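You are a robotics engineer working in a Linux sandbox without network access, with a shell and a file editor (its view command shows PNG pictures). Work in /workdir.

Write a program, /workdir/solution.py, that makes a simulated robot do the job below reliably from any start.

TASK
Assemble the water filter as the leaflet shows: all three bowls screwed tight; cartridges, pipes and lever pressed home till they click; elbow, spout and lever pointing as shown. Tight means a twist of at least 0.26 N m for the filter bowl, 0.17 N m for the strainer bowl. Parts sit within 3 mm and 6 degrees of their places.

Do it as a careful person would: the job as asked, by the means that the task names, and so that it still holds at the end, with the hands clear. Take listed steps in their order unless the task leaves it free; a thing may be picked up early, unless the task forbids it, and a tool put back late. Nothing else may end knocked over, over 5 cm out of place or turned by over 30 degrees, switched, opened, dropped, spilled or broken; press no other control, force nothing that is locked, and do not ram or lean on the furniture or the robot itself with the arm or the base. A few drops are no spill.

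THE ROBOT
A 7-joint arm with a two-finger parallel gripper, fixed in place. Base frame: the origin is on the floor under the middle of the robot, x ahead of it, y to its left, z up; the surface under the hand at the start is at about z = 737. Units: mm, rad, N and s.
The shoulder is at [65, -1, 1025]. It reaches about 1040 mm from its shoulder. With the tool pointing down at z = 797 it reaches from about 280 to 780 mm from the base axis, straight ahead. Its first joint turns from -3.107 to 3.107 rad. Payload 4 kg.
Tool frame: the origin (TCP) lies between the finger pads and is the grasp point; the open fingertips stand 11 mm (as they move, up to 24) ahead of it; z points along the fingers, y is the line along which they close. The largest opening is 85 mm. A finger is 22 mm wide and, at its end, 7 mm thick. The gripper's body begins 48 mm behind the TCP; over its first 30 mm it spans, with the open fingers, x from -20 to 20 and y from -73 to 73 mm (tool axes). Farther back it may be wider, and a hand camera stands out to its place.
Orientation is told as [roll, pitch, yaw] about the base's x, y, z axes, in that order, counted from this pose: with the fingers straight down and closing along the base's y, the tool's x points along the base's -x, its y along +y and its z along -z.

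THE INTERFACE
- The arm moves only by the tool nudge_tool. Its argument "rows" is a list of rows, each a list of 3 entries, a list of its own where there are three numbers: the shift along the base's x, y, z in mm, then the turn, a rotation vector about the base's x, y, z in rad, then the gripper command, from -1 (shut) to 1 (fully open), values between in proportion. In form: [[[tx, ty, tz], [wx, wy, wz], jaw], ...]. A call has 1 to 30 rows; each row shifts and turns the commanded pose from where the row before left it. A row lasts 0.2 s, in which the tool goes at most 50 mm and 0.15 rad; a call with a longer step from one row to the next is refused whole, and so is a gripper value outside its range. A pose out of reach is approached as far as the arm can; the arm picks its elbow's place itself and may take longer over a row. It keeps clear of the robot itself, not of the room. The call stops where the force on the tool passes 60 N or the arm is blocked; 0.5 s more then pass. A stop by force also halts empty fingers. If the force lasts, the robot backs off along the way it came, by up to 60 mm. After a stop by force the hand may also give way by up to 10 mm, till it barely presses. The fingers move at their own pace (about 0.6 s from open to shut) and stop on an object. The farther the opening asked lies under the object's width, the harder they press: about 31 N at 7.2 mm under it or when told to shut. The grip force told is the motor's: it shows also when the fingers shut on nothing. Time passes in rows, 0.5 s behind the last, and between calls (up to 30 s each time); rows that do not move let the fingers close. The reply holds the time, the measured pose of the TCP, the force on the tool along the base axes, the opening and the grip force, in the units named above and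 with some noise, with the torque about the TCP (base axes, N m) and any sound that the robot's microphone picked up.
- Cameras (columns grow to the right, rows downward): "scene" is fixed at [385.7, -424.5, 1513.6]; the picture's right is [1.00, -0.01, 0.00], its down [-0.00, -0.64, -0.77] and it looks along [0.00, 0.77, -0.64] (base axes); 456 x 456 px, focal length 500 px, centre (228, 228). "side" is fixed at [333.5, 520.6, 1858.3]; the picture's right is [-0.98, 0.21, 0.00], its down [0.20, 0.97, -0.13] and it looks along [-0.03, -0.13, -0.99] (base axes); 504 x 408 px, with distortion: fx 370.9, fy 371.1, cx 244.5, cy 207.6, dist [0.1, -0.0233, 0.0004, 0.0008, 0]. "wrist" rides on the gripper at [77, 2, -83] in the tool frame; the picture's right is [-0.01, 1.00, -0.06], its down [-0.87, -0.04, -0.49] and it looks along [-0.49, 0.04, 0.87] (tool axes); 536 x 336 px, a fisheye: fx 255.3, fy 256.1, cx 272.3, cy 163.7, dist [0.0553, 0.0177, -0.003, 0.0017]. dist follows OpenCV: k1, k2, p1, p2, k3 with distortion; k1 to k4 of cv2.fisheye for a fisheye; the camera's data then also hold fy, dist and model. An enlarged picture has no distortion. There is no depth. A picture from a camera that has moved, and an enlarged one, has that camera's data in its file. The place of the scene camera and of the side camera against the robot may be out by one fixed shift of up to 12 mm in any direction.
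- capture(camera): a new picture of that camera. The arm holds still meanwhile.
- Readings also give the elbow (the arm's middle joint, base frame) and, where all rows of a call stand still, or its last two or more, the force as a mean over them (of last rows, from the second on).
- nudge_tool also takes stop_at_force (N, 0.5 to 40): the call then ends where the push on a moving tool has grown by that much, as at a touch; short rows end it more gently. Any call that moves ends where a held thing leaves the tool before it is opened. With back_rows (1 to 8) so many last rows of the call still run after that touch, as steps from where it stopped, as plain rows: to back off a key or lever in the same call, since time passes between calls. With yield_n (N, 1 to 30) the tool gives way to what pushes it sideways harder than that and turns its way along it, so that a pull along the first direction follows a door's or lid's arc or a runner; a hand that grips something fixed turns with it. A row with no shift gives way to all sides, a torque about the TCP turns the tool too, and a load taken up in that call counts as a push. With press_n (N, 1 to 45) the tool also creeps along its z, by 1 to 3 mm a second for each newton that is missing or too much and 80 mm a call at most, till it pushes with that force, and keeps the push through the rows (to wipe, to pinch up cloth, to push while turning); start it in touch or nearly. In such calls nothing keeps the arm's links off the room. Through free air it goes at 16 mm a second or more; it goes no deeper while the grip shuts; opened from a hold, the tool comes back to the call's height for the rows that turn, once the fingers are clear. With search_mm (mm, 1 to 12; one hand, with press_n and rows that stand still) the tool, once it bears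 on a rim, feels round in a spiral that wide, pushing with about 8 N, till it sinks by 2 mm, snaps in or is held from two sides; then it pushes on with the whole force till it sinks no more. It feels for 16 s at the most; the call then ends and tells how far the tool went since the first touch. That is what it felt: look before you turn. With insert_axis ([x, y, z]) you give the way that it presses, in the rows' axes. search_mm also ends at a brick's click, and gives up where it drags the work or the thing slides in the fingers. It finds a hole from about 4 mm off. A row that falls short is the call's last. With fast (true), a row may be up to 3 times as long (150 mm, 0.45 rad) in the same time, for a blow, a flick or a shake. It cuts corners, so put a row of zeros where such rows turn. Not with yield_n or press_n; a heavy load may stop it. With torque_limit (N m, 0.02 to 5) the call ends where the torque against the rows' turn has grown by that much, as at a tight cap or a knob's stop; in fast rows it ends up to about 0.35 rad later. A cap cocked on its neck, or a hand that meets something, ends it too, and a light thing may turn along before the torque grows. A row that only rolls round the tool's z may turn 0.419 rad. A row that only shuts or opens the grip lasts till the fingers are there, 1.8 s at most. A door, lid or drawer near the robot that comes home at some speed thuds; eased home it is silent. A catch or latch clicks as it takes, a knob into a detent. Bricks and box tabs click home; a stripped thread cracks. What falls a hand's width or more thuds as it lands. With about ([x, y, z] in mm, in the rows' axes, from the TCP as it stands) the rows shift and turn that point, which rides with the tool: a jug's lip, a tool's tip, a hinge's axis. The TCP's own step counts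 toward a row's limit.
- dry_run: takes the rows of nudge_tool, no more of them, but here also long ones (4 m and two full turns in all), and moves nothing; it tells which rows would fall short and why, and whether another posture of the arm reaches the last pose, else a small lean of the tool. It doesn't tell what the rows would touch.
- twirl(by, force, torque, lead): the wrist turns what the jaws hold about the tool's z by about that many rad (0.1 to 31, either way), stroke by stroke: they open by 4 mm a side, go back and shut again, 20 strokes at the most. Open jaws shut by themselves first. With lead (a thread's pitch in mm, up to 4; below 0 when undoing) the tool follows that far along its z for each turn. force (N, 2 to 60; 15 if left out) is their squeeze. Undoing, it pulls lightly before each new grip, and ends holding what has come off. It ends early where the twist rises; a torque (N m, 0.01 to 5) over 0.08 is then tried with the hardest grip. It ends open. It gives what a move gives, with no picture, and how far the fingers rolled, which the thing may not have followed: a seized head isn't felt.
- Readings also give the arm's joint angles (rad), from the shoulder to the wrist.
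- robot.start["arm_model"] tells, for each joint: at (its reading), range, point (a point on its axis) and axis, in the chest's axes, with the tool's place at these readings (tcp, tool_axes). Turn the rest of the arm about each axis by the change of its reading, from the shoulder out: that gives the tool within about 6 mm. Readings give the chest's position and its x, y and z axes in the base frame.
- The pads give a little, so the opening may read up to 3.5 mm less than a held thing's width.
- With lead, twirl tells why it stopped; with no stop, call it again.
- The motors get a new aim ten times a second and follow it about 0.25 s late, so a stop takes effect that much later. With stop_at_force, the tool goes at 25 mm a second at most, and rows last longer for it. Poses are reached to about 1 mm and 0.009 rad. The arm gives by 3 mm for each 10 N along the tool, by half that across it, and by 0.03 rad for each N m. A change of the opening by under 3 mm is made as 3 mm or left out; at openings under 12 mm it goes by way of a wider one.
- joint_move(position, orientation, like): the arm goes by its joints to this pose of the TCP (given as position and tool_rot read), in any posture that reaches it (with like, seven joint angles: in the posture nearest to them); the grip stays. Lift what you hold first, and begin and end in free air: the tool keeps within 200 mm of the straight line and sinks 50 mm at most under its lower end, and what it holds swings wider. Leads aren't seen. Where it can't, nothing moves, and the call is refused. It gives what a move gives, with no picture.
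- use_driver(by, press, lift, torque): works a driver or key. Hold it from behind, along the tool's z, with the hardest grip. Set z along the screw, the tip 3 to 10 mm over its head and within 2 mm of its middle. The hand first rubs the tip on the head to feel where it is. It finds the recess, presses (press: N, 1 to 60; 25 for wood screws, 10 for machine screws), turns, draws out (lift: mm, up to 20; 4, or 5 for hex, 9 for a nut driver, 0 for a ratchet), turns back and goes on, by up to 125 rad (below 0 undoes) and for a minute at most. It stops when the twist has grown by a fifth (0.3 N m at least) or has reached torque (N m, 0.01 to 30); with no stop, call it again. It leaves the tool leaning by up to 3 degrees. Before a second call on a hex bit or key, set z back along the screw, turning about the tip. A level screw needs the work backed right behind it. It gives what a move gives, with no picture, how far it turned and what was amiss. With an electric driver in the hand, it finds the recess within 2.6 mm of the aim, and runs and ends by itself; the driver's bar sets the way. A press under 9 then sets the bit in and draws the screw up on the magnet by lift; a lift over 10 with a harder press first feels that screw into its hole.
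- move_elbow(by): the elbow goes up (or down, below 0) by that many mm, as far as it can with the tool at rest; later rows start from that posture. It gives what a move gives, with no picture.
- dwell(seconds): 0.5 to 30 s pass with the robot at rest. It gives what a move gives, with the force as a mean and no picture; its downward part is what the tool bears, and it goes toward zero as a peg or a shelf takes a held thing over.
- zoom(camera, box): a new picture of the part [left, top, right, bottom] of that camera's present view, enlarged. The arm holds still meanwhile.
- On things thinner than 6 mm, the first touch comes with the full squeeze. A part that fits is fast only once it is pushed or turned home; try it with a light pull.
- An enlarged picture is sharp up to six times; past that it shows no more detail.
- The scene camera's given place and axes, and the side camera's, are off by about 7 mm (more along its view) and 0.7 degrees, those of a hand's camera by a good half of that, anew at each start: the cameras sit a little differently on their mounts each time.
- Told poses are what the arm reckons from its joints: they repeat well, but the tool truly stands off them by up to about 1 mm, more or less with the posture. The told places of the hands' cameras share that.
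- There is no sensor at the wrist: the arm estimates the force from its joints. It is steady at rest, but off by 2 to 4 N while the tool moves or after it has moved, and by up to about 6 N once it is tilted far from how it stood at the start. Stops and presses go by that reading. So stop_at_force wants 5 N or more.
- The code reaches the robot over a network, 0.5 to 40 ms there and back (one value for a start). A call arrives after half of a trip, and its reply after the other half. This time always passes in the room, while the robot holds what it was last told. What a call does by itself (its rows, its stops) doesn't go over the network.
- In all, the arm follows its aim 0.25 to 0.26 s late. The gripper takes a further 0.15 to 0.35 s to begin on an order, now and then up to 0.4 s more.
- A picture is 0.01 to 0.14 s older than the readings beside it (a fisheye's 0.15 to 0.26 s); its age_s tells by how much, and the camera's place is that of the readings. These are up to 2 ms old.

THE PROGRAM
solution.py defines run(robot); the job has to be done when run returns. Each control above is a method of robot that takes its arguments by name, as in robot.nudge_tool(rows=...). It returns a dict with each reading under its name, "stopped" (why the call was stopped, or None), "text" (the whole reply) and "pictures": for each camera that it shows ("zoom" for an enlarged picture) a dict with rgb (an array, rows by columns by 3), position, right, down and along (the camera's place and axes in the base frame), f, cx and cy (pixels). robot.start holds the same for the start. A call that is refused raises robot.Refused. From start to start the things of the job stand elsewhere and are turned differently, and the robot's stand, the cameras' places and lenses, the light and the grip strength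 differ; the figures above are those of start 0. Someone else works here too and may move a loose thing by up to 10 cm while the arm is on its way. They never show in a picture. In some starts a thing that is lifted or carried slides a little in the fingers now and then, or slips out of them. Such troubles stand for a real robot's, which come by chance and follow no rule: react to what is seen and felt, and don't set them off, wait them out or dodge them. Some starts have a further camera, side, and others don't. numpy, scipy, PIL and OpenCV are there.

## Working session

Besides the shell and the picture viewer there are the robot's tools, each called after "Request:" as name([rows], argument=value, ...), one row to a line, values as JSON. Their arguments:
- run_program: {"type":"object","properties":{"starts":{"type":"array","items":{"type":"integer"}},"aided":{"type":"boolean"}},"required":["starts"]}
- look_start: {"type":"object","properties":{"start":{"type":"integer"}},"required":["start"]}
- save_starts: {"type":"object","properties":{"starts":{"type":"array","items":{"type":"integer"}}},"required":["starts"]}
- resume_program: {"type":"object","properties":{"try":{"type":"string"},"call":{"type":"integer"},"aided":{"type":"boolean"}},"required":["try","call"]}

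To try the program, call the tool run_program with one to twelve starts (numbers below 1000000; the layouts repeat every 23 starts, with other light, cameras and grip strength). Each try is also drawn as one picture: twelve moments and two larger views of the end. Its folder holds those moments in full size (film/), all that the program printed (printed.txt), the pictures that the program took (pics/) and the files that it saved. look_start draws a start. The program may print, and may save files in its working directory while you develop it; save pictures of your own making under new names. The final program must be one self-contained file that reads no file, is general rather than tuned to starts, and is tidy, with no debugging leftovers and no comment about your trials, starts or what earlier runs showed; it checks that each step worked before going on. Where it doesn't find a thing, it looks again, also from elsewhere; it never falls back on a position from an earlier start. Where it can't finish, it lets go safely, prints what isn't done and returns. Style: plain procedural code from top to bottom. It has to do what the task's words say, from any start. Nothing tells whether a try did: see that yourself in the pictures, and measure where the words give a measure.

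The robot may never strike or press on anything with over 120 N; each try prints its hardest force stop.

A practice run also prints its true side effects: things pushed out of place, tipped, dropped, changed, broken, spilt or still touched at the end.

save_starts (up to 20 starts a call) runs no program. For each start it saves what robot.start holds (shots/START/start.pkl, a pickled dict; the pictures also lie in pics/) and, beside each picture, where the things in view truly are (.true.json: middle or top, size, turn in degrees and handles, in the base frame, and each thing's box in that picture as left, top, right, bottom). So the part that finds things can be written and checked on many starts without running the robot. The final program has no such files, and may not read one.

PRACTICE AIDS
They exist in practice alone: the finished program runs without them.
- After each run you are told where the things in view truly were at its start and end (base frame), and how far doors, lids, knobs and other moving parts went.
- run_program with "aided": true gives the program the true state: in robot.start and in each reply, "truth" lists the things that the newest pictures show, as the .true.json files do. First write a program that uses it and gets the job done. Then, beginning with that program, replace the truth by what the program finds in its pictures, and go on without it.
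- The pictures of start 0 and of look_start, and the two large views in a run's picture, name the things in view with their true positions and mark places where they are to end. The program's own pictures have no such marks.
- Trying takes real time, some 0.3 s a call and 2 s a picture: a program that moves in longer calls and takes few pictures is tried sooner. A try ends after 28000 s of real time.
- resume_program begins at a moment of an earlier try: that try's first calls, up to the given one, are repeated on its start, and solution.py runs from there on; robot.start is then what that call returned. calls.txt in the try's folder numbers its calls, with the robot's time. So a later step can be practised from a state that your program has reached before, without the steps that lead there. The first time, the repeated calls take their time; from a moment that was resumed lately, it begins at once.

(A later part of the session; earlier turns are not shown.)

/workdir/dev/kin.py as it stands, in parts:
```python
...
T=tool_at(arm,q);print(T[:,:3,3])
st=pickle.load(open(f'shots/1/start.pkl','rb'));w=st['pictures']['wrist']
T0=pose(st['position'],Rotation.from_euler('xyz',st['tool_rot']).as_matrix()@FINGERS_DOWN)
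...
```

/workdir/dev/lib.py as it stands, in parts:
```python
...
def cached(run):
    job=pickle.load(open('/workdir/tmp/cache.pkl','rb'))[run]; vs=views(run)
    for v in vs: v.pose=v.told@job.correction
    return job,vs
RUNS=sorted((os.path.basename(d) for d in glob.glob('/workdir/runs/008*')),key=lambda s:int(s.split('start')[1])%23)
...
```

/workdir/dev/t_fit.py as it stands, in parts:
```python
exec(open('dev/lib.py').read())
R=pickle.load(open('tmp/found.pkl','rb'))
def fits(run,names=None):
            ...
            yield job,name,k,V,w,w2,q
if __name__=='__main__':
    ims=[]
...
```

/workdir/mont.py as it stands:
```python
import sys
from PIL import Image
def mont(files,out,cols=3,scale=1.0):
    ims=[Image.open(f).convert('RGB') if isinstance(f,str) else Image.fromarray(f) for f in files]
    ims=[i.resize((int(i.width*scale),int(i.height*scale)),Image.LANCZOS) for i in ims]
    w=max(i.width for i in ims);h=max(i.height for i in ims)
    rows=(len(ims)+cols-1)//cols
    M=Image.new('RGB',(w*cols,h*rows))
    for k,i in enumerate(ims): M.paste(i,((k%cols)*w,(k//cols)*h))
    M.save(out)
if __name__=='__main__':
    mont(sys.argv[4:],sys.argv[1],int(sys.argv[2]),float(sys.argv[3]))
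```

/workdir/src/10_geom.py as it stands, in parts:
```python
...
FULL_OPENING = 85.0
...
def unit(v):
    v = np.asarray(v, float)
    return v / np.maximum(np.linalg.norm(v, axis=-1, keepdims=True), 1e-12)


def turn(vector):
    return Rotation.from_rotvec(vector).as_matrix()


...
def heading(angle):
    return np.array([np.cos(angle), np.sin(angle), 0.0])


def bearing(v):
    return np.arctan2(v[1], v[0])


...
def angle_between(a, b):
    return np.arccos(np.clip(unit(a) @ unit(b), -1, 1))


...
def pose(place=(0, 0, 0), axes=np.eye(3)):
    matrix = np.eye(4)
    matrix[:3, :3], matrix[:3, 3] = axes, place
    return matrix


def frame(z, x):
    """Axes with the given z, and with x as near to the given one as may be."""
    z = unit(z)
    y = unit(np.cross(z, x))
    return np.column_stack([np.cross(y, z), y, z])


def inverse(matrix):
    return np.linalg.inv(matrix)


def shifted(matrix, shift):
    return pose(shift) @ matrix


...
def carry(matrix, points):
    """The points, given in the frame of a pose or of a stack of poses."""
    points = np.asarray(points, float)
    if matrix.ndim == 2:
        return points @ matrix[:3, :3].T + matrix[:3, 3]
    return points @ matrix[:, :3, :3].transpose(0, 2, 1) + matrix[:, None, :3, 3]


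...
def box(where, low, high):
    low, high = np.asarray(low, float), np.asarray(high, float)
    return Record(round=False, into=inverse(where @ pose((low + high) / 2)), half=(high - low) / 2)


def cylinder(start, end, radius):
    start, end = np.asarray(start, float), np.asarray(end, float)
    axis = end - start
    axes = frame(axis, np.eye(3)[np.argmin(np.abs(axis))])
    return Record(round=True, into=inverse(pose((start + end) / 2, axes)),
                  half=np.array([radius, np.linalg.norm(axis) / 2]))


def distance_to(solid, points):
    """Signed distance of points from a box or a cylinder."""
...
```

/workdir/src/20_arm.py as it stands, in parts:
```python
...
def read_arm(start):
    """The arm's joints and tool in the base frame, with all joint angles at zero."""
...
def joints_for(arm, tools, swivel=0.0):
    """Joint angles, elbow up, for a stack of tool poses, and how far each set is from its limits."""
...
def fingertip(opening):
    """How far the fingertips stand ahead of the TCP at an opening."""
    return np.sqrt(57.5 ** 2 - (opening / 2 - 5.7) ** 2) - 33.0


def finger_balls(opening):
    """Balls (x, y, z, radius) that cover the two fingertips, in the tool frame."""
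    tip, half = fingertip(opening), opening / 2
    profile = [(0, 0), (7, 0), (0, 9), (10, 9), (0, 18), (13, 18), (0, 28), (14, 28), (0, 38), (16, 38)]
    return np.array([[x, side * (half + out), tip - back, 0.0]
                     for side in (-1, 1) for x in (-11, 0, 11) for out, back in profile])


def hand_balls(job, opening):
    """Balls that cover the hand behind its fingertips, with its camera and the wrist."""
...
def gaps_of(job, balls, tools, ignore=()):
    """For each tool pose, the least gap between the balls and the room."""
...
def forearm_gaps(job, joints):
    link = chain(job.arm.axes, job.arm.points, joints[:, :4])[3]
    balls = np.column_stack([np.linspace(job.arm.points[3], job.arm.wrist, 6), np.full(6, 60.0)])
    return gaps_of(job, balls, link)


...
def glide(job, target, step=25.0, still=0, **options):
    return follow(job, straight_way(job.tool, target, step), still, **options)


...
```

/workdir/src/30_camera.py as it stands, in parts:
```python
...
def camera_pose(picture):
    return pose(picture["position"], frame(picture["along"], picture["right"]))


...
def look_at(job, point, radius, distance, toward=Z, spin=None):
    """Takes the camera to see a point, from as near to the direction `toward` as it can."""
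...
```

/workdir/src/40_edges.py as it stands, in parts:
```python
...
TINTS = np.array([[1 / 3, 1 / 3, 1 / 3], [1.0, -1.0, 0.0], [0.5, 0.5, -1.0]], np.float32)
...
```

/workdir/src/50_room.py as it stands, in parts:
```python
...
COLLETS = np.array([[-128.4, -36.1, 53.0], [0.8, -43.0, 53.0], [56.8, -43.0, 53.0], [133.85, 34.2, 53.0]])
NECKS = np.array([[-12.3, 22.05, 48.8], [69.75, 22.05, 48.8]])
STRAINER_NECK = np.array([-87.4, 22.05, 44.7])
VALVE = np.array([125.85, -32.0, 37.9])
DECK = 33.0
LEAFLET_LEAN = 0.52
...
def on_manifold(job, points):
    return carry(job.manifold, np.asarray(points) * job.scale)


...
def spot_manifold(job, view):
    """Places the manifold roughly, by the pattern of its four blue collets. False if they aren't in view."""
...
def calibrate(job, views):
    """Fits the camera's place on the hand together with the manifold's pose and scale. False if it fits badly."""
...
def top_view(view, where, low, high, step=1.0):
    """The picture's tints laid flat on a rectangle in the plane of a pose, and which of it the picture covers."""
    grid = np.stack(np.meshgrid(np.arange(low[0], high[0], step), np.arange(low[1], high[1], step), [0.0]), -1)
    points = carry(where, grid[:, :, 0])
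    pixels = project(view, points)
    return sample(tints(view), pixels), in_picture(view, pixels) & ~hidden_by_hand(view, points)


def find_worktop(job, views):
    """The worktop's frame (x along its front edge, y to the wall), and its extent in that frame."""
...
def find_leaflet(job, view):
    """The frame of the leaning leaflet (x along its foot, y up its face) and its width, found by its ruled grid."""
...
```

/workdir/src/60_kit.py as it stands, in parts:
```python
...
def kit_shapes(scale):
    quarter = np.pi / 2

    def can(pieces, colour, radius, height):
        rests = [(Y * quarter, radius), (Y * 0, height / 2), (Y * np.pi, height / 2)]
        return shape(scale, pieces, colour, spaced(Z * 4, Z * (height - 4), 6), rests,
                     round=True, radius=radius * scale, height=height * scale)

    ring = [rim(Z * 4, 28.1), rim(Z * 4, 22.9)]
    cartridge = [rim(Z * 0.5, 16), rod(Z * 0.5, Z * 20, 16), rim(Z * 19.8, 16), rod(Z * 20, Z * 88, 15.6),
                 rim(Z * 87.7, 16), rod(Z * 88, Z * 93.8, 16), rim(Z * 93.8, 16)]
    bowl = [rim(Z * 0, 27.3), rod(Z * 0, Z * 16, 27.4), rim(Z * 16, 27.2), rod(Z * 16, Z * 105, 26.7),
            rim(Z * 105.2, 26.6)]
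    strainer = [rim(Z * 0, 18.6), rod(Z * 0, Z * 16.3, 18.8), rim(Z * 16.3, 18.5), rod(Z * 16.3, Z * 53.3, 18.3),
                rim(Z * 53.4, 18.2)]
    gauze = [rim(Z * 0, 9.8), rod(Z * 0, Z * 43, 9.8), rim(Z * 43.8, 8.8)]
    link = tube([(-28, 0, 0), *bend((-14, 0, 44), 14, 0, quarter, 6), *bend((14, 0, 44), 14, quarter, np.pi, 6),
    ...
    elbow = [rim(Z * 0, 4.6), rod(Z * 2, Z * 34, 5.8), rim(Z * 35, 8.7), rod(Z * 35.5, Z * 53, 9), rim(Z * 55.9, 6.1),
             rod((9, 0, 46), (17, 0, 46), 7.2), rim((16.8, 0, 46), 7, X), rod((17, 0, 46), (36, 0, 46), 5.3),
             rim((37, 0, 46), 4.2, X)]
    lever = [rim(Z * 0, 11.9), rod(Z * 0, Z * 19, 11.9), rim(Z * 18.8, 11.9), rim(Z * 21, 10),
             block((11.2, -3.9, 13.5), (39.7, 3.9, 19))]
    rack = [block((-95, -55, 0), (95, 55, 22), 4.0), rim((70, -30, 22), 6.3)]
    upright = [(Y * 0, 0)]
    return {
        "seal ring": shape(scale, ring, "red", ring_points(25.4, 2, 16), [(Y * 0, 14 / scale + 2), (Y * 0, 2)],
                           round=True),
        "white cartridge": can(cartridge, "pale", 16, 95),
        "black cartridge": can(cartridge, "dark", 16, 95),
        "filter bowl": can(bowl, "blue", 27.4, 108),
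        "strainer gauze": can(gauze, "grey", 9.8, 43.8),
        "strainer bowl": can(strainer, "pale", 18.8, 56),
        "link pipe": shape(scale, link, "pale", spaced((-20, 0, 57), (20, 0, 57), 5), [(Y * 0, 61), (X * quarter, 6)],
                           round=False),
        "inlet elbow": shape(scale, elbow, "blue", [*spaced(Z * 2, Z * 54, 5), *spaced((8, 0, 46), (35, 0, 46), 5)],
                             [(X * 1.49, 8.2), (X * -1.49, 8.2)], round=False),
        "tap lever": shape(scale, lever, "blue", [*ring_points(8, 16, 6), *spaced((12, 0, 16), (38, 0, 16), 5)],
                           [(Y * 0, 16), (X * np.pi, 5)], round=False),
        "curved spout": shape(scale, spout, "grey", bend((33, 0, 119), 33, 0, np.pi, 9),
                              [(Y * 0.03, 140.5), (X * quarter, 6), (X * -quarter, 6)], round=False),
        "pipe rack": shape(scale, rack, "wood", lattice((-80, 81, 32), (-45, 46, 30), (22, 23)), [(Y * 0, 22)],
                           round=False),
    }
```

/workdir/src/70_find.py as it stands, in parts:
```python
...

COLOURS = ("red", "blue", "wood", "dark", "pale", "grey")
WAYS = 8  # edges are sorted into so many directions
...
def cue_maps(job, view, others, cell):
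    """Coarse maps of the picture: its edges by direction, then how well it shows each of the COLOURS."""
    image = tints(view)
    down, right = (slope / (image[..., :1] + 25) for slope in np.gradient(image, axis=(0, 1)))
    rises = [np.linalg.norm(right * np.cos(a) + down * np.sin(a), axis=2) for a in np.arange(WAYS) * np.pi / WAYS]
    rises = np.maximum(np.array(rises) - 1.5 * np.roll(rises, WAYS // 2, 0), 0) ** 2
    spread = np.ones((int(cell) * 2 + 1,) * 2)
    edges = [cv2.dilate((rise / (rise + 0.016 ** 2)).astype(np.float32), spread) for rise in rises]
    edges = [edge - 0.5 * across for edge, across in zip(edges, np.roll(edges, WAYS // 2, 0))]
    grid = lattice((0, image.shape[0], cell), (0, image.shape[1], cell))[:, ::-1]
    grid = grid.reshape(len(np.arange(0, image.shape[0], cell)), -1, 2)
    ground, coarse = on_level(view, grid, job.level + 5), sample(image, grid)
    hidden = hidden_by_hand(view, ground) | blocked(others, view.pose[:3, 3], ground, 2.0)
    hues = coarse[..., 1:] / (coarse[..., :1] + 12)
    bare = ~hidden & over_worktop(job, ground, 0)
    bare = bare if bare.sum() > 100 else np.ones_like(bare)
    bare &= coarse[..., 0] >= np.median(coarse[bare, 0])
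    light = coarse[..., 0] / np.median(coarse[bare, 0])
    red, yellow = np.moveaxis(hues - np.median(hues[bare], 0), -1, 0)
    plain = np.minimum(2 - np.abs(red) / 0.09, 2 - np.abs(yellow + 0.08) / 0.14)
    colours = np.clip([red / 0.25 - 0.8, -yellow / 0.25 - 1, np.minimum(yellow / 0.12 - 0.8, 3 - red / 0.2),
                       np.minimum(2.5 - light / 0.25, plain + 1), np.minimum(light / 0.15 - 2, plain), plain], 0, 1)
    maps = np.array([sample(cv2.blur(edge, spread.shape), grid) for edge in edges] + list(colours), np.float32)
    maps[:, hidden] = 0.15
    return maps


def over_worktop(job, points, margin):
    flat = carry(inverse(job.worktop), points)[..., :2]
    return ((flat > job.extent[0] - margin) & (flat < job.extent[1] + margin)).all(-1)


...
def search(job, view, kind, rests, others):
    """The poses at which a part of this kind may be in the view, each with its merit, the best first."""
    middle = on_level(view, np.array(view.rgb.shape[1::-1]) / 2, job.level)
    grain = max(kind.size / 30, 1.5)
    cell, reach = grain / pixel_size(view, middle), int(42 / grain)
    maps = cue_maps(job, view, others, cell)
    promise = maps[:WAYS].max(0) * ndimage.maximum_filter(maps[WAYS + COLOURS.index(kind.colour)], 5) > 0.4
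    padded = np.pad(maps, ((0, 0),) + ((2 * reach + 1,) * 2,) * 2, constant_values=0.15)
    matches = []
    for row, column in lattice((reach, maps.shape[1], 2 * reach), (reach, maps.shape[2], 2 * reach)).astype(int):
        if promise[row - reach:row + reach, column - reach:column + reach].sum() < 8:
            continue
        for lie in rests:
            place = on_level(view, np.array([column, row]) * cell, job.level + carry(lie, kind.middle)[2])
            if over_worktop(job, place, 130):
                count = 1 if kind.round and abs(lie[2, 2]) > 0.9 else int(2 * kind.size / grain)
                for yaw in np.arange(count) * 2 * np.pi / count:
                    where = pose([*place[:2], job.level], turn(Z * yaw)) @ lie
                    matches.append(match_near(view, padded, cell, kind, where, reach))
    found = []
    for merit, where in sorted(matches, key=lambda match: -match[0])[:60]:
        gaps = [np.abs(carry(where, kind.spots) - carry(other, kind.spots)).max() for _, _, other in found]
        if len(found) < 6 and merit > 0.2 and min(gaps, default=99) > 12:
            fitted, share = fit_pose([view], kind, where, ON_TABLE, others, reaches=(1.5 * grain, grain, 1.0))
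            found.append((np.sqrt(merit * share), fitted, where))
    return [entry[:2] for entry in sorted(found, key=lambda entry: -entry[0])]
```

View /workdir/tmp/a.png

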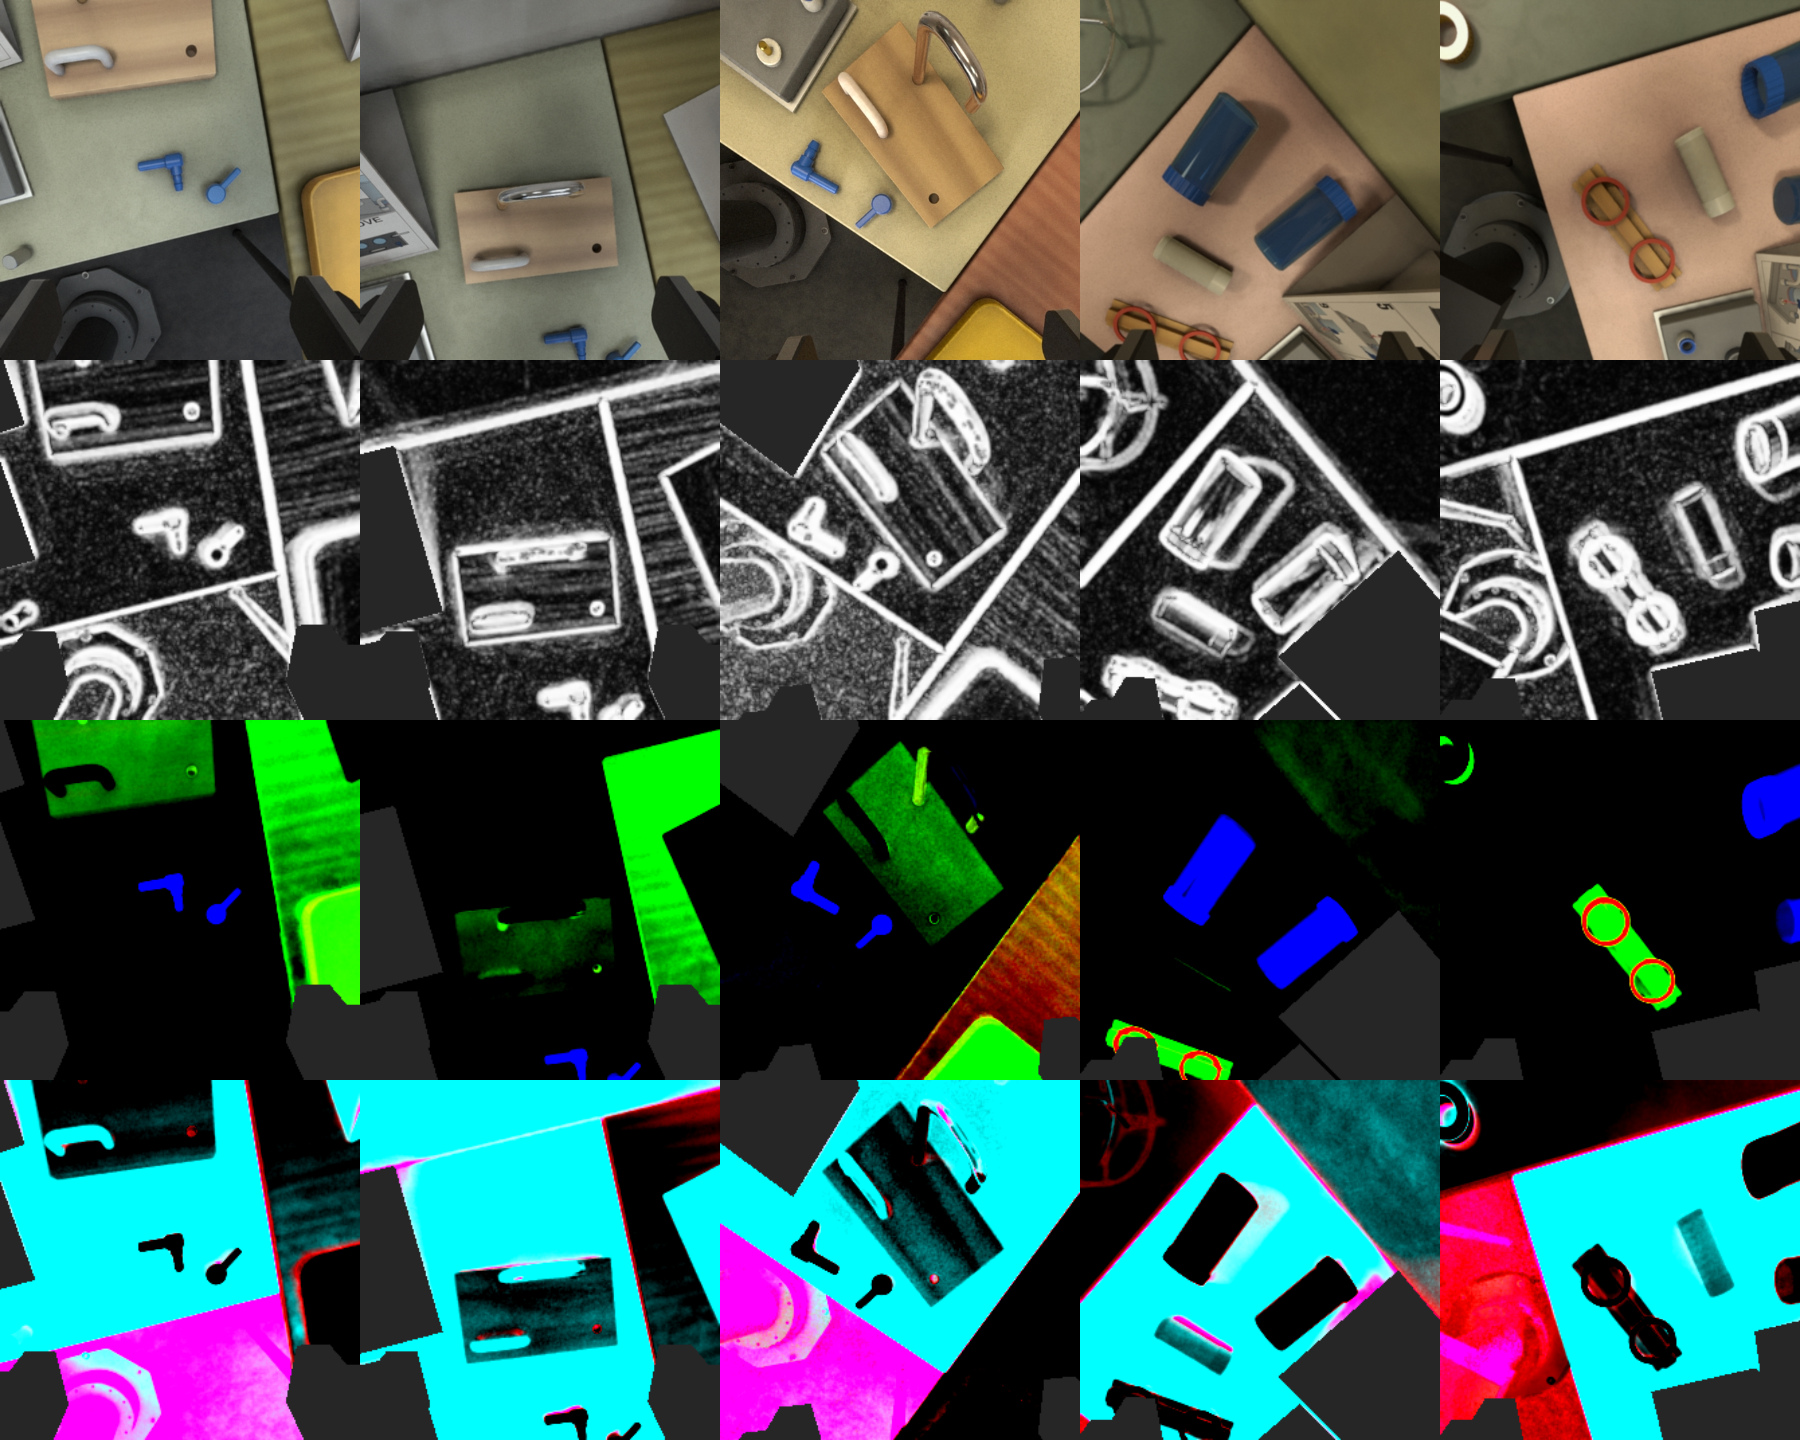

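```bash
cd /workdir && python3 - <<'E'
s=open('src/70_find.py').read()
s=s.replace('COLOURS = ("red", "blue", "wood", "dark", "pale", "grey")','COLOURS = ("red", "blue", "wood", "dark", "pale", "grey")')
a=s.index('    plain = np.minimum'); b=s.index('    maps = np.array([sample')
s=s[:a]+'''    plain = np.minimum(3 - np.abs(red) / 0.1, 4 - np.abs(yellow + 0.08) / 0.1)
    colours = np.clip([red / 0.2 - 1, -yellow / 0.25 - 1, np.minimum(light / 0.15 - 1.5, 1 + (red + yellow) / 0.2),
                       np.minimum(2.5 - light / 0.25, plain + 1), np.minimum(light / 0.15 - 1.8, plain), plain], 0, 1)
'''+s[b:]
s=s.replace('''    return ((flat > job.extent[0] - margin) & (flat < job.extent[1] + margin)).all(-1)''','''    return ((flat > job.extent[0] - margin) & (flat < job.extent[1] + margin)).all(-1)''')
s=s.replace('''    found = []
    for merit, where in sorted(''','''    matches = [match for match in matches if over_worktop(job, carry(match[1], kind.middle), [120, 8])]
    found = []
    for merit, where in sorted(''')
s=s.replace('if over_worktop(job, place, 130):','if over_worktop(job, place, [170, 60]):')
open('src/70_find.py','w').write(s)
E
export OMP_NUM_THREADS=1 OPENBLAS_NUM_THREADS=1; python3 dev/t_search.py; cat > tmp/a.py <<'E'
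exec(open('dev/lib.py').read())
ims=[]
for run in RUNS:
    job,vs=cached(run); K=kit_shapes(1); o={}
    for t in job.truth.values():
        c=carry(inverse(job.worktop),t['centre']); e=job.extent
        side='L' if c[0]<0 else 'R'; over=max(e[0,0]-c[0],c[0]-e[1,0])
        if t['name'] in K:
            if over>-25: o[t['name']+'*']='%s%d'%(side,over)
        elif 0<over and over-t['size'][0]/2<130: o[t['name']]='%s%d h%d'%(side,over-t['size'][0]/2,t['size'][2])
    print(run[9:],o)
    im=np.zeros((240,540,3),'f')
    for v in [v for v in vs if v.tag=='survey']:
        f,s=top_view(v,job.worktop,(-675,-270),(675,330),2.5); im[s]=f[s]
    ims.append(np.clip(im@np.linalg.inv(TINTS).T,0,255).astype('u1')[::-1].copy())
mont(ims,'tmp/a.png',3,1)
E
python3 tmp/a.py
```

```text
 23 | pipra 80 f43 | seari 96,96 f0 | filbo 76,78 f0 | blaca 83 f53 | inlel 73 f43 | taple 78 f39 | whica 74 f47 | strbo 78 f46 | strga 79 f46 23s
  1 | pipra 73 f57 | seari 95,95 f0 | filbo 76,71 f0 | blaca 80 f52 | inlel 70 f38 | taple 77 f39 | whica 57 f40 | strbo 50 f42 | strga 76 f54 24s
  2 | pipra 80 f54 | seari 96,96 f26 | filbo 80,78 f39 | blaca 77 f33 | inlel 71 f40 | taple 82 f43 | whica 57 f48 | strbo 57 f51 | strga 82 f48 22s
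  3 | pipra 83 f52 | seari 96,96 f0 | filbo 78,75 f0 | blaca 77 f45 | inlel 69 f44 | taple 77 f41 | whica 70 f51 | strbo 56 f47 | strga 70 f51 24s
  4 | pipra 87 f53 | seari 95,95 f0 | filbo 80,75 f47 | blaca 75 f34 | inlel 74 f42 | taple 87 f49 | whica 67 f52 | strbo 69 f51 | strga 85 f48 26s
  5 | pipra 80 f46 | seari 96,96 f0 | filbo 82,77 f55 | blaca 75 f39 | inlel 72 f45 | taple 75 f53 | whica 69 f47 | strbo 65 f50 | strga 71 f50 25s
  6 | pipra 85 f45 | seari 96,96 f0 | filbo 78,77 f0 | blaca 78 f31 | inlel 70 f44 | taple 76 f52 | whica 70 f53 | strbo 63 f52 | strga 69 f52 25s
 30 | pipra 80 f44 | seari 96,96 f25 | filbo 74,82 f37 | blaca 72 f53 | inlel 66 f45 | taple 89 f43 | whica 77 f51 | strbo 63 f48 | strga 74 f55 27s
  8 | pipra 82 f56 | seari 96,96 f0 | filbo 80,73 f0 | blaca 76 f34 | inlel 66 f40 | taple 79 f40 | whica 56 f48 | strbo 58 f37 | strga 53 f46 25s
  9 | pipra 83 f57 | seari 96,96 f0 | filbo 78,79 f33 | blaca 66 f52 | inlel 74 f47 | taple 83 f41 | whica 75 f55 | strbo 72 f56 | strga 77 f50 22s
 10 | pipra 80 f51 | seari 96,96 f0 | filbo 78,84 f40 | blaca 61 f45 | inlel 56 f43 | taple 78 f41 | whica 62 f43 | strbo 56 f45 | strga 65 f46 25s
 11 | pipra 85 f53 | seari 95,94 f0 | filbo 83,75 f28 | blaca 72 f37 | inlel 62 f42 | taple 85 f33 | whica 62 f38 | strbo 65 f41 | strga 75 f54 23s
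23 {'inlet elbow*': 'R-8', 'wire trivet': 'L93 h52', 'burner cap': 'L38 h14', 'flame ring': 'L65 h14', 'yellow tray': 'R46 h31'}
1 {'wire trivet': 'L35 h50', 'burner cap': 'L50 h14', 'yellow tray': 'R43 h31', 'flame ring': 'L68 h15'}
2 {'wire trivet': 'L44 h54', 'burner cap': 'L75 h14', 'flame ring': 'L47 h14', 'yellow tray': 'R53 h28', 'leaflet': 'R32 h265'}
3 {'white cartridge*': 'L-7', 'wire trivet': 'L73 h55', 'burner cap': 'L75 h14', 'yellow tray': 'R26 h32', 'drip dish': 'L75 h17', 'flame ring': 'L63 h13'}
4 {'wire trivet': 'L29 h54', 'burner cap': 'L47 h14', 'flame ring': 'L42 h13', 'yellow tray': 'R32 h32', 'drip dish': 'L96 h17'}
5 {'filter bowl*': 'L3', 'wire trivet': 'L56 h54', 'burner cap': 'L82 h14', 'flame ring': 'L59 h14', 'yellow tray': 'R38 h32', 'leaflet': 'R34 h269'}
6 {'black cartridge*': 'L-11', 'wire trivet': 'L40 h56', 'burner cap': 'L42 h14', 'flame ring': 'L52 h14', 'yellow tray': 'R46 h28'}
30 {'wire trivet': 'L31 h57', 'burner cap': 'L45 h14', 'yellow tray': 'R32 h28', 'flame ring': 'L68 h14', 'drip dish': 'L104 h16'}
8 {'wire trivet': 'L37 h57', 'burner cap': 'L68 h14', 'yellow tray': 'R50 h30', 'flame ring': 'L53 h15', 'drip dish': 'L79 h16'}
9 {'black cartridge*': 'L-2', 'drip dish': 'L69 h16', 'burner cap': 'L71 h14', 'flame ring': 'L53 h15', 'yellow tray': 'R68 h31', 'wire trivet': 'L81 h54'}
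10 {'wire trivet': 'L49 h50', 'burner cap': 'L40 h14', 'yellow tray': 'R27 h30', 'leaflet': 'R51 h274', 'drip dish': 'L80 h16', 'flame ring': 'L61 h14'}
11 {'wire trivet': 'L68 h55', 'flame ring': 'L48 h14', 'yellow tray': 'R34 h28', 'burner cap': 'L127 h14'}
```

View /workdir/tmp/a.png

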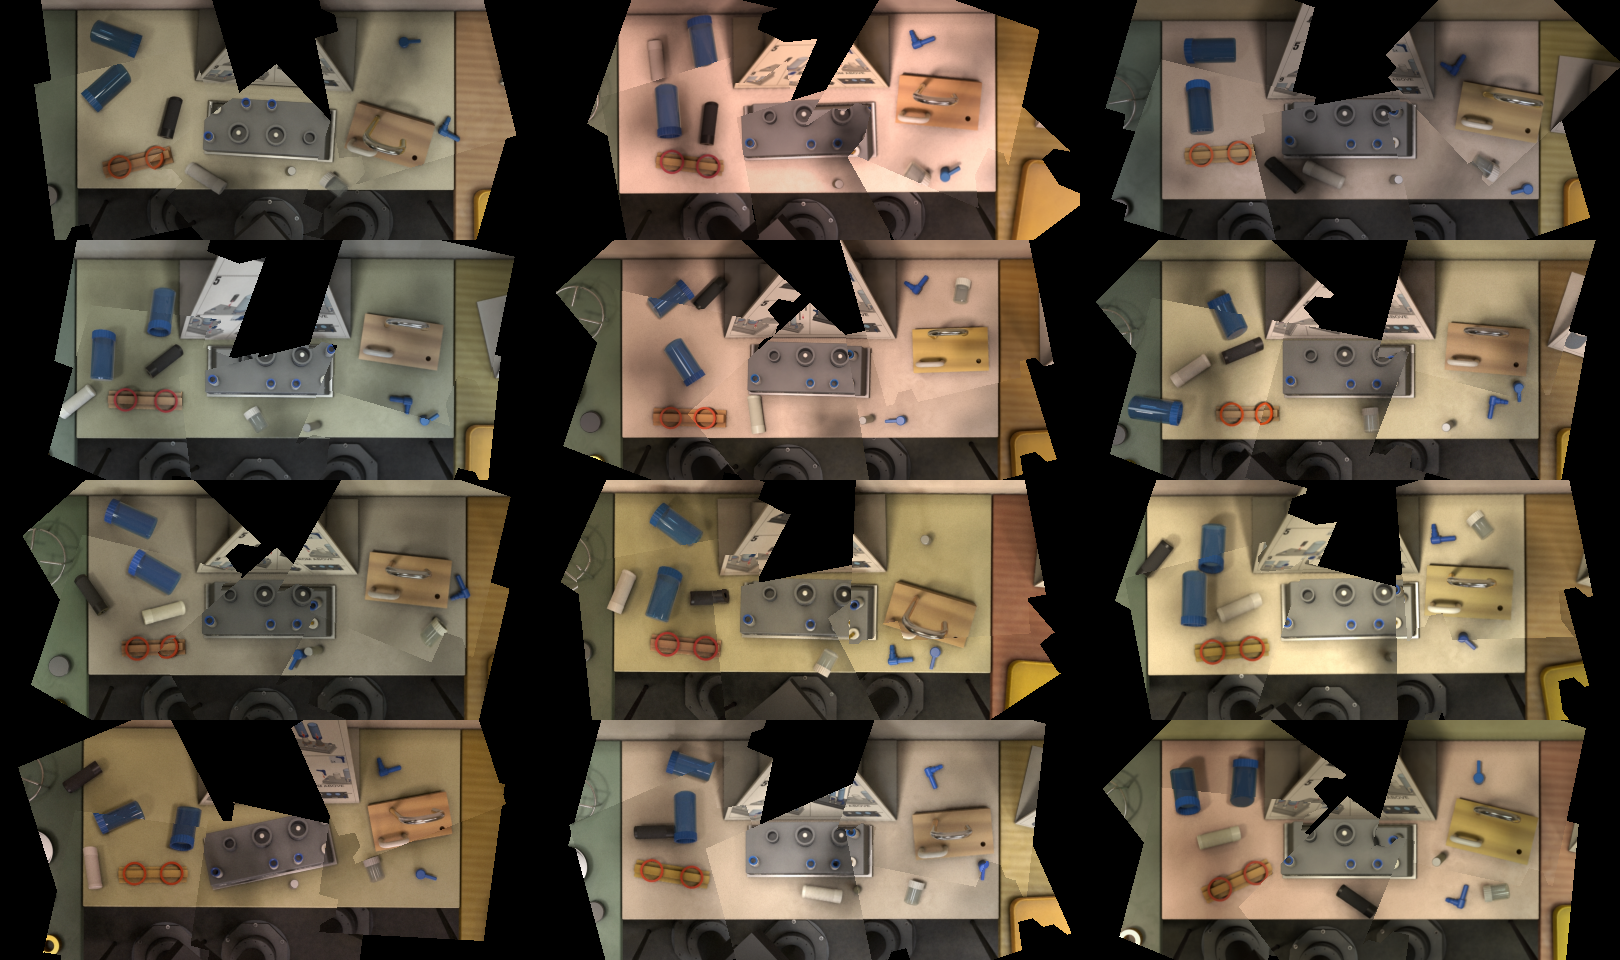

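```bash
cd /workdir && cat >> src/50_room.py <<'E'
def on_worktop(job, along, back, up=0.0):
    """A point given from the middle of the worktop's front edge."""
    return carry(job.worktop, [job.extent[:, 0].mean() + along, job.extent[0, 1] + back, up])


def manifold_solids(job):
    posts = [(place, 10.5) for place in COLLETS] + [(place, 22.2) for place in NECKS]
    posts += [(STRAINER_NECK, 14.2), (VALVE, 11.9), (VALVE + 12.6 * Z, 3.75)]
    return [box(job.manifold, np.array([-160, -66, 0]) * job.scale, np.array([160, 66, DECK]) * job.scale)] + [
        cylinder(*on_manifold(job, [place * [1, 1, 0], place]), radius * job.scale) for place, radius in posts]


def find_manifold(job):
    """Looks down on the place that the scene camera faces, then round the robot, till the manifold is seen."""
    scene = camera_pose(job.robot.start["pictures"]["scene"])
    faced = scene[:3, 3] + scene[:3, 2] * (job.level - scene[2, 3]) / scene[2, 2]
    for aside, reach in ((0, 480), (0.3, 480), (-0.3, 480), (0, 600), (0.7, 500), (-0.7, 500), (1.1, 500), (-1.1, 500)):
        azimuth = bearing(faced) + aside
        view = look_at(job, heading(azimuth) * reach + Z * (job.level + 30), 270, 440, Z, azimuth)
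        if view and spot_manifold(job, view):
            return True
    return False


def measure_manifold(job):
    """Sees the manifold from far, near and aslant, which tells its pose and the camera's place on the hand."""
    middle = on_manifold(job, 45 * Z)
    along, azimuth = job.worktop[:3, 0], bearing(middle)
    plan = [(0, 250, 400, Z, azimuth), (80, 95, 200, Z, azimuth - 1.6), (0, 150, 220, Z, azimuth),
            (-80, 95, 200, Z, azimuth + 1.6), (0, 150, 270, Z - 0.9 * along, None), (0, 150, 270, Z + 0.9 * along, None)]
    views = [look_at(job, middle + along * aside, *how) for aside, *how in plan]
    views = [view for view in views if view]
    return len(views) > 3 and calibrate(job, views)


def set_leaflet(job, face, width, spare):
    job.solids["leaflet"] = [box(face, [-0.505 * width - spare, -20, -0.7 * width],
                                 [0.505 * width + spare, 0.73 * width + spare, spare])]
    job.screens = [box(face, [-0.505 * width, 0, -3], [0.505 * width, 0.73 * width, 0]),
                   box(pose(face[:3, 3], frame(Z, face[:3, 0])), [-0.505 * width, 0, 0], [0.505 * width, 0.46 * width, 3])]


def face_worktop(job):
    """Takes the worktop to lie round the manifold, till it is measured."""
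    away = np.sign(job.manifold[:3, 1] @ job.manifold[:3, 3])
    job.worktop = pose(job.manifold[:3, 3], frame(Z, job.manifold[:3, 0] * away))
    job.extent = np.array([[-470.0, -170.0], [470.0, 280.0]])


def overview(job, lean=0.0):
    """Pictures that cover the worktop."""
    places = [(-340, 330), (-340, 100), (0, 40), (340, 100), (340, 330)]
    views = [look_at(job, on_worktop(job, *place), 215, 400, Z - lean * job.worktop[:3, 1]) for place in places]
    return [view for view in views if view]


def learn_room(job):
    """Measures the manifold, the worktop and the leaflet. Gives pictures of the worktop, or None."""
    glide(job, shifted(job.tool, Z * max(job.level + 350 - job.tool[2, 3], 1)), stop_at_force=20)
    job.solids["unseen"] = [box(np.eye(4), (-2000, -2000, 0), (2000, 2000, job.level + 290))]
    if not find_manifold(job):
        return None
    face_worktop(job)
    set_leaflet(job, job.worktop @ pose(80 * Y, turn(X * (np.pi / 2 - LEAFLET_LEAN))), 440, 20)
    job.solids["unseen"] = [box(job.worktop, (-2000, -2000, -100), (2000, 2000, 60))] + [
        box(job.worktop @ pose(X * side * 700), (-490, -200, 0), (490, 400, 175)) for side in (-1, 1)]
    job.solids["wall"] = [box(job.worktop, (-2000, 300, 0), (2000, 900, 2000))]
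    if not measure_manifold(job):
        return None
    face_worktop(job)
    job.solids["wall"] = [box(job.worktop, (-2000, 220, 0), (2000, 900, 2000))]
    views = overview(job)
    job.worktop, job.extent = find_worktop(job, views)
    view = look_at(job, on_worktop(job, 0, 330, 125), 300, 450, Z - 0.6 * job.worktop[:3, 1])
    if not view:
        return None
    set_leaflet(job, *find_leaflet(job, view), 2)
    (left, front), (right, back) = job.extent
    lean = pose(Y * (back - 300), turn(X * (np.pi / 2 - LEAFLET_LEAN)))
    job.solids["table"] = [box(job.worktop, (-2000, -2000, -100), (2000, 2000, 0))]
    job.solids["wall"] = [box(job.worktop, (-2000, back, 0), (2000, 900, 2000))]
    job.solids["next leaflets"] = [box(job.worktop @ lean, (right + 28, 0, -300), (right + 600, 330, 0)),
                                   box(job.worktop @ lean, (left - 600, 0, -300), (left - 150, 330, 0))]
    job.clutter = [box(job.worktop, (left - 600, front - 100, 0), (left - 28, back, 58)),
                   box(job.worktop, (right + 25, front - 300, 0), (right + 600, back, 33))]
    job.solids["manifold"] = manifold_solids(job)
    return views


E
cat >> src/70_find.py <<'E'
def solids_at(kind, where):
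    return [Record(round=solid.round, half=solid.half, into=solid.into @ inverse(where)) for solid in kind.solids]


def set_pose(job, part, where):
    """Notes where a part is; None while it is held or lost."""
    part.pose = where
    job.solids[part.name] = [] if where is None else solids_at(part.kind, where)


def screens_for(job, part):
    """All that may hide a part."""
    names = ["manifold"] + [name for name in job.parts if name != part.name]
    return job.screens + [solid for name in names for solid in job.solids.get(name, [])]


def middle_of(part):
    return carry(part.pose, part.kind.middle)


def in_rack(job, name):
    """The pose of a pipe that stands in the rack."""
    place = {"link pipe": (-50, -30, 3.5), "curved spout": (-40.5, 35, 3)}[name]
    return job.parts["pipe rack"].pose @ pose(np.array(place) * job.scale, turn(Y * 0.025 * (name == "curved spout")))


E
cat > src/80_grip.py <<'E'
# ---------------------------------------------------------------- choosing grips

def grips_at(points, closing, width, tilts, depths, cost=0.0):
    """Rows (point, approach, closing line, width, depth, cost); the tilt is counted from the part's -z."""
    return [[*point, *(turn(np.multiply(closing, np.radians(tilt))) @ -Z), *np.multiply(closing, side), width, depth,
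             cost + (max(depths) - depth) / 12 + abs(tilt) / 200]
            for point in points for tilt in tilts for depth in depths for side in (-1, 1)]


def grip_table(name):
    fan, both_ways = range(0, 181, 15), range(-180, 180, 15)
    if "ring" in name:
        return grips_at([Z * 2], Y, 56.2, [0, 12, 24], [4])
    if "cartridge" in name:
        return grips_at([Z * 22, Z * 48, Z * 62, Z * 76], Y, 31.2, fan, [5, 9, 13])
    if "filter bowl" in name:
        return grips_at([Z * 30, Z * 54, Z * 70, Z * 86], Y, 53.4, fan, [10, 17])
    if "strainer bowl" in name:
        return grips_at([Z * 30, Z * 40], Y, 36.6, fan, [6, 10, 14])
    if "gauze" in name:
        return grips_at([Z * 14, Z * 32], Y, 19.6, fan, [1, 4, 7])
    if "link" in name:
        return grips_at([Z * 58], Y, 12, range(-45, 46, 15), [9]) + grips_at([Z * 36], X, 68, both_ways, [1, 4], 1.0)
    if "elbow" in name:
        return grips_at([Z * 46], Y, 18, range(-45, 46, 15), [9]) + [
            row for x in (X * 14.1,) for row in grips_at([x + Z * 46], X, 46.2, both_ways, [0, 3, 6], 0.3)]
    if "lever" in name:
        return [row for aside in (0, -0.5, 0.5) for row in grips_at([Z * 12], heading(np.pi / 2 + aside), 23.8, both_ways,
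                                                                     [3, 7], abs(aside))]
    return grips_at([(2, 0, 122)], Y, 12, range(-30, 91, 15), [14]) + grips_at([Z * 70], X, 12, both_ways, [1, 4], 1.0)


def grips_of(job, part):
    """The grips of a part, as tool poses in its frame, at which it is clear of the palm and the camera."""
    grips = []
    for row in np.array(grip_table(part.name)):
        point, approach, closing, width = row[:3] * job.scale, row[3:6], row[6:9], row[9] * job.scale
        hold = pose(point + approach * (row[10] - fingertip(width)), frame(approach, np.cross(closing, approach)))
        balls = hand_balls(job, width)
        if min((distance_to(solid, carry(hold, balls[:, :3])) - balls[:, 3]).min() for solid in part.kind.solids) > 1:
            grips.append(Record(hold=hold, width=width, cost=row[11]))
    return grips


def way_out(tools):
    """The steepest way up that keeps to the plane between the fingers."""
    return unit(Z - tools[..., :3, 1] * tools[..., 2:3, 1])


def pose_costs(job, part, tools, width, fine=True):
    """How awkward each tool pose is for taking or leaving a part; infinite where it can't be done."""
    costs = np.full(len(tools), np.inf)
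    left = np.flatnonzero((tools[:, 2, 2] < 0.1) & (np.abs(tools[:, 2, 1]) < 0.55))
    opening = min(width + 9, FULL_OPENING)
    fingers, hand = np.vstack([finger_balls(width), finger_balls(opening)]), hand_balls(job, opening)
    left = left[carry(tools[left], fingers[:, :3])[..., 2].min(1) > job.level + 1.2]
    if not len(left):
        return costs
    joints, slack = joints_for(job.arm, tools[left])
    total = 2 * np.maximum(0.45 - slack, 0) + np.maximum(np.abs(joints[:, 6]) - 2.2, 0) + 2 * np.abs(tools[left, 2, 1])
    clear = (slack > 0.06) & (forearm_gaps(job, joints) > 10)
    for rise in (0, 60, 20, 40) if fine else (0, 50):
        left, total = left[clear], total[clear]
        if not len(left):
            return costs
        raised = tools[left]
        raised[:, :3, 3] += way_out(raised) * rise
        near = gaps_of(job, fingers, raised, (part.name, "table"))
        far = gaps_of(job, hand, raised, (part.name,))
        total += 0.25 * np.maximum(1 - near / 8, 0) + 0.4 * np.maximum(1 - far / 22, 0) ** 2
        clear = (near > 0.8) & (far > 2.5) & (joints_for(job.arm, raised)[1] > 0.04)
    balls = np.vstack([fingers, hand])
    for solid in job.clutter:
        total += np.clip(-(distance_to(solid, carry(tools[left], balls[:, :3])) - balls[:, 3]).min(1) / 8, 0, 4)
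    costs[left[clear]] = total[clear]
    return costs


def grip_costs(job, part, grips, poses, extra=0.0, fine=True):
    """For each of some poses of a part and each grip, the cost of having the hand there."""
    costs = np.zeros((len(poses), len(grips)))
    widths = np.array([grip.width for grip in grips])
    for width in set(widths):
        tools = np.array(poses)[:, None] @ np.array([grip.hold for grip in grips])[widths == width]
        costs[:, widths == width] = pose_costs(job, part, tools.reshape(-1, 4, 4), width, fine).reshape(len(poses), -1)
    return costs + np.reshape(extra, (-1, 1)) + np.array([grip.cost for grip in grips]) / 2


def spins(where, count):
    return [where @ pose(axes=turn(Z * 2 * np.pi * k / count)) for k in range(count)]


def direct_moves(job, part, goals, extra=0.0):
    """The ways to take a part to one of some poses in one grip, the best first."""
    grips, starts = grips_of(job, part), spins(part.pose, 24 if part.kind.round else 1)
    take, leave = grip_costs(job, part, grips, starts), grip_costs(job, part, grips, goals, extra)
    total = take.min(0) + leave.min(0)
    return [Record(cost=total[k], grip=grips[k], start=starts[take[:, k].argmin()], goal=goals[leave[:, k].argmin()])
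            for k in np.argsort(total) if np.isfinite(total[k])]


E
cat > dev/t_plan.py <<'E'
exec(open('dev/lib.py').read())
R=pickle.load(open('tmp/found.pkl','rb'))
def world(run):
    job,vs=cached(run); K=kit_shapes(job.scale)
    job.arm=read_arm(pickle.load(open('shots/1/start.pkl','rb'))); job.load=np.zeros((0,4)); job.opening=85
    set_leaflet(job,*job.leaflet,2)
    src=open('src/50_room.py').read(); a=src.index('    (left, front), (right, back) = job.extent'); b=src.index('    return views',a)
    import textwrap; exec(textwrap.dedent(src[a:b]),globals(),dict(job=job))
    for name,ws in R[run].items():
        for i,w in enumerate(ws[:2 if name in('seal ring','filter bowl') else 1]):
            n=name+(' %d'%(i+1) if name in('seal ring','filter bowl') else '')
            if name=='pipe rack' and w[:3,0]@job.worktop[:3,0]<0: w=w@pose(axes=turn(Z*np.pi))
            job.parts[n]=Record(name=n,kind=K[name]); set_pose(job,job.parts[n],w)
    for n in ('link pipe','curved spout'): job.parts[n]=Record(name=n,kind=K[n]); set_pose(job,job.parts[n],in_rack(job,n))
    return job
def seat(job,p,z,yaw=0): return job.manifold@pose(np.array([p[0],p[1],z])*job.scale,turn(Z*yaw))
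ST=[('seal ring 1',NECKS[0],38,0,24),('seal ring 2',NECKS[1],38,0,24),('white cartridge',NECKS[0],36,0,24),('black cartridge',NECKS[1],36,0,24),('filter bowl 1',NECKS[0],37,0,24),('filter bowl 2',NECKS[1],37,0,24),('strainer gauze',STRAINER_NECK,34,0,24),('strainer bowl',STRAINER_NECK,34,0,24),('link pipe',COLLETS[1:3].mean(0),35,0,2),('inlet elbow',COLLETS[0],35,np.pi,24),('tap lever',VALVE,39,-np.pi/2,1),('curved spout',COLLETS[3],35,0,1)]
def one(run):
    job=world(run); out=run[9:].rjust(3); t0=time.time()
    for n,p,z,yaw,c in ST:
        part=job.parts[n]; g=seat(job,p,z,yaw)
        m=direct_moves(job,part,spins(g,c))
        out+=' |%s '%(n.split()[0][0]+n.split()[1][:2])+('%.1f t%d'%(m[0].cost,np.degrees(angle_between(m[0].grip.hold[:3,2],-Z))+.5) if m else 'NONE')
        set_pose(job,part,g)
    return out+' %.0fs'%(time.time()-t0)
if __name__=='__main__':
    from multiprocessing import Pool
    for o in Pool(2).imap(one,RUNS): print(o)
E
export OMP_NUM_THREADS=1 OPENBLAS_NUM_THREADS=1; python3 dev/t_plan.py
```

```text
multiprocessing.pool.RemoteTraceback: 
"""
Traceback (most recent call last):
  File "/workdir/dev/t_plan.py", line 22, in one
    m=direct_moves(job,part,spins(g,c))
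  File "<string>", line 1097, in direct_moves
  File "<string>", line 1042, in grips_of
ValueError: min() iterable argument is empty
"""

The above exception was the direct cause of the following exception:

Traceback (most recent call last):
  File "/workdir/dev/t_plan.py", line 28, in <module>
    for o in Pool(2).imap(one,RUNS): print(o)
             ~~~~~~~~~~~~^^^^^^^^^^
ValueError: min() iterable argument is empty
```

```bash
cd /workdir && sed -i 's/    ring = \[rim(Z \* 4, 28.1), rim(Z \* 4, 22.9)\]/    ring = [rim(Z * 4, 28.1), rim(Z * 4, 22.9), rod(Z * 0, Z * 4, 28.1)]/' src/60_kit.py && export OMP_NUM_THREADS=1 OPENBLAS_NUM_THREADS=1; python3 dev/t_plan.py 2>&1 | tail -12; wc -l src/*
```

```text
 23 |sri 0.3 t12 |sri 0.2 t0 |wca 1.3 t60 |bca 0.9 t90 |fbo 3.7 t90 |fbo 0.6 t75 |sga 0.3 t30 |sbo 1.1 t45 |lpi NONE |iel 1.6 t75 |tle 1.1 t0 |csp 0.1 t15 28s
  1 |sri 0.1 t0 |sri 0.3 t12 |wca 1.4 t60 |bca 1.2 t75 |fbo 1.0 t75 |fbo 1.6 t75 |sga 0.1 t15 |sbo 0.5 t60 |lpi 2.2 t15 |iel NONE |tle 1.1 t15 |csp 0.1 t15 29s
  2 |sri 0.1 t0 |sri 0.1 t0 |wca 0.8 t60 |bca 1.2 t60 |fbo 0.6 t75 |fbo 1.8 t60 |sga 0.1 t15 |sbo 0.3 t60 |lpi 2.1 t15 |iel NONE |tle 0.5 t0 |csp 2.2 t60 29s
  3 |sri 0.2 t0 |sri 0.2 t0 |wca 0.8 t60 |bca 1.3 t60 |fbo NONE |fbo 0.4 t45 |sga 0.1 t15 |sbo 1.4 t60 |lpi 2.4 t45 |iel 1.1 t60 |tle 0.7 t15 |csp 2.3 t60 30s
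  4 |sri 0.4 t0 |sri 0.6 t0 |wca 1.1 t60 |bca NONE |fbo 0.9 t75 |fbo 0.2 t30 |sga 0.1 t15 |sbo NONE |lpi 1.3 t0 |iel NONE |tle 0.7 t0 |csp 0.1 t15 31s
  5 |sri 0.3 t12 |sri 0.3 t12 |wca 0.8 t60 |bca 0.8 t60 |fbo 2.1 t75 |fbo 1.0 t45 |sga 0.1 t0 |sbo 1.4 t60 |lpi 1.7 t15 |iel 1.7 t90 |tle 0.6 t15 |csp 0.1 t15 30s
  6 |sri 0.2 t0 |sri 0.2 t0 |wca 1.2 t45 |bca 3.4 t90 |fbo 0.6 t60 |fbo 0.5 t75 |sga 0.1 t15 |sbo 1.7 t45 |lpi NONE |iel NONE |tle 1.0 t0 |csp 0.2 t30 29s
 30 |sri 0.2 t0 |sri 0.3 t12 |wca 0.9 t75 |bca 0.8 t75 |fbo 2.1 t75 |fbo 0.3 t60 |sga 0.1 t15 |sbo 2.7 t75 |lpi NONE |iel 1.6 t75 |tle 1.0 t0 |csp 0.1 t15 28s
  8 |sri 0.3 t12 |sri 0.3 t12 |wca 0.8 t75 |bca 1.7 t75 |fbo 1.0 t75 |fbo 2.4 t90 |sga 0.1 t15 |sbo NONE |lpi 1.8 t15 |iel NONE |tle 0.4 t0 |csp 0.1 t15 30s
  9 |sri 0.3 t0 |sri 0.4 t0 |wca 1.3 t45 |bca 2.5 t75 |fbo 0.3 t60 |fbo 1.9 t75 |sga 0.2 t15 |sbo 0.6 t60 |lpi 1.6 t15 |iel NONE |tle 0.5 t15 |csp 0.1 t15 29s
 10 |sri 0.2 t0 |sri 0.4 t0 |wca 3.1 t75 |bca 0.8 t60 |fbo NONE |fbo 1.0 t75 |sga 0.1 t15 |sbo 1.5 t30 |lpi 1.4 t0 |iel NONE |tle 0.6 t0 |csp 0.0 t0 28s
 11 |sri 0.3 t12 |sri 0.3 t12 |wca 0.7 t60 |bca 1.3 t75 |fbo 1.6 t45 |fbo NONE |sga 0.1 t15 |sbo 1.8 t75 |lpi 2.0 t15 |iel 1.6 t60 |tle NONE |csp 0.4 t30 28s
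  139 src/10_geom.py
  211 src/20_arm.py
   74 src/30_camera.py
   66 src/40_edges.py
  240 src/50_room.py
   97 src/60_kit.py
  175 src/70_find.py
  101 src/80_grip.py
 1103 total
```

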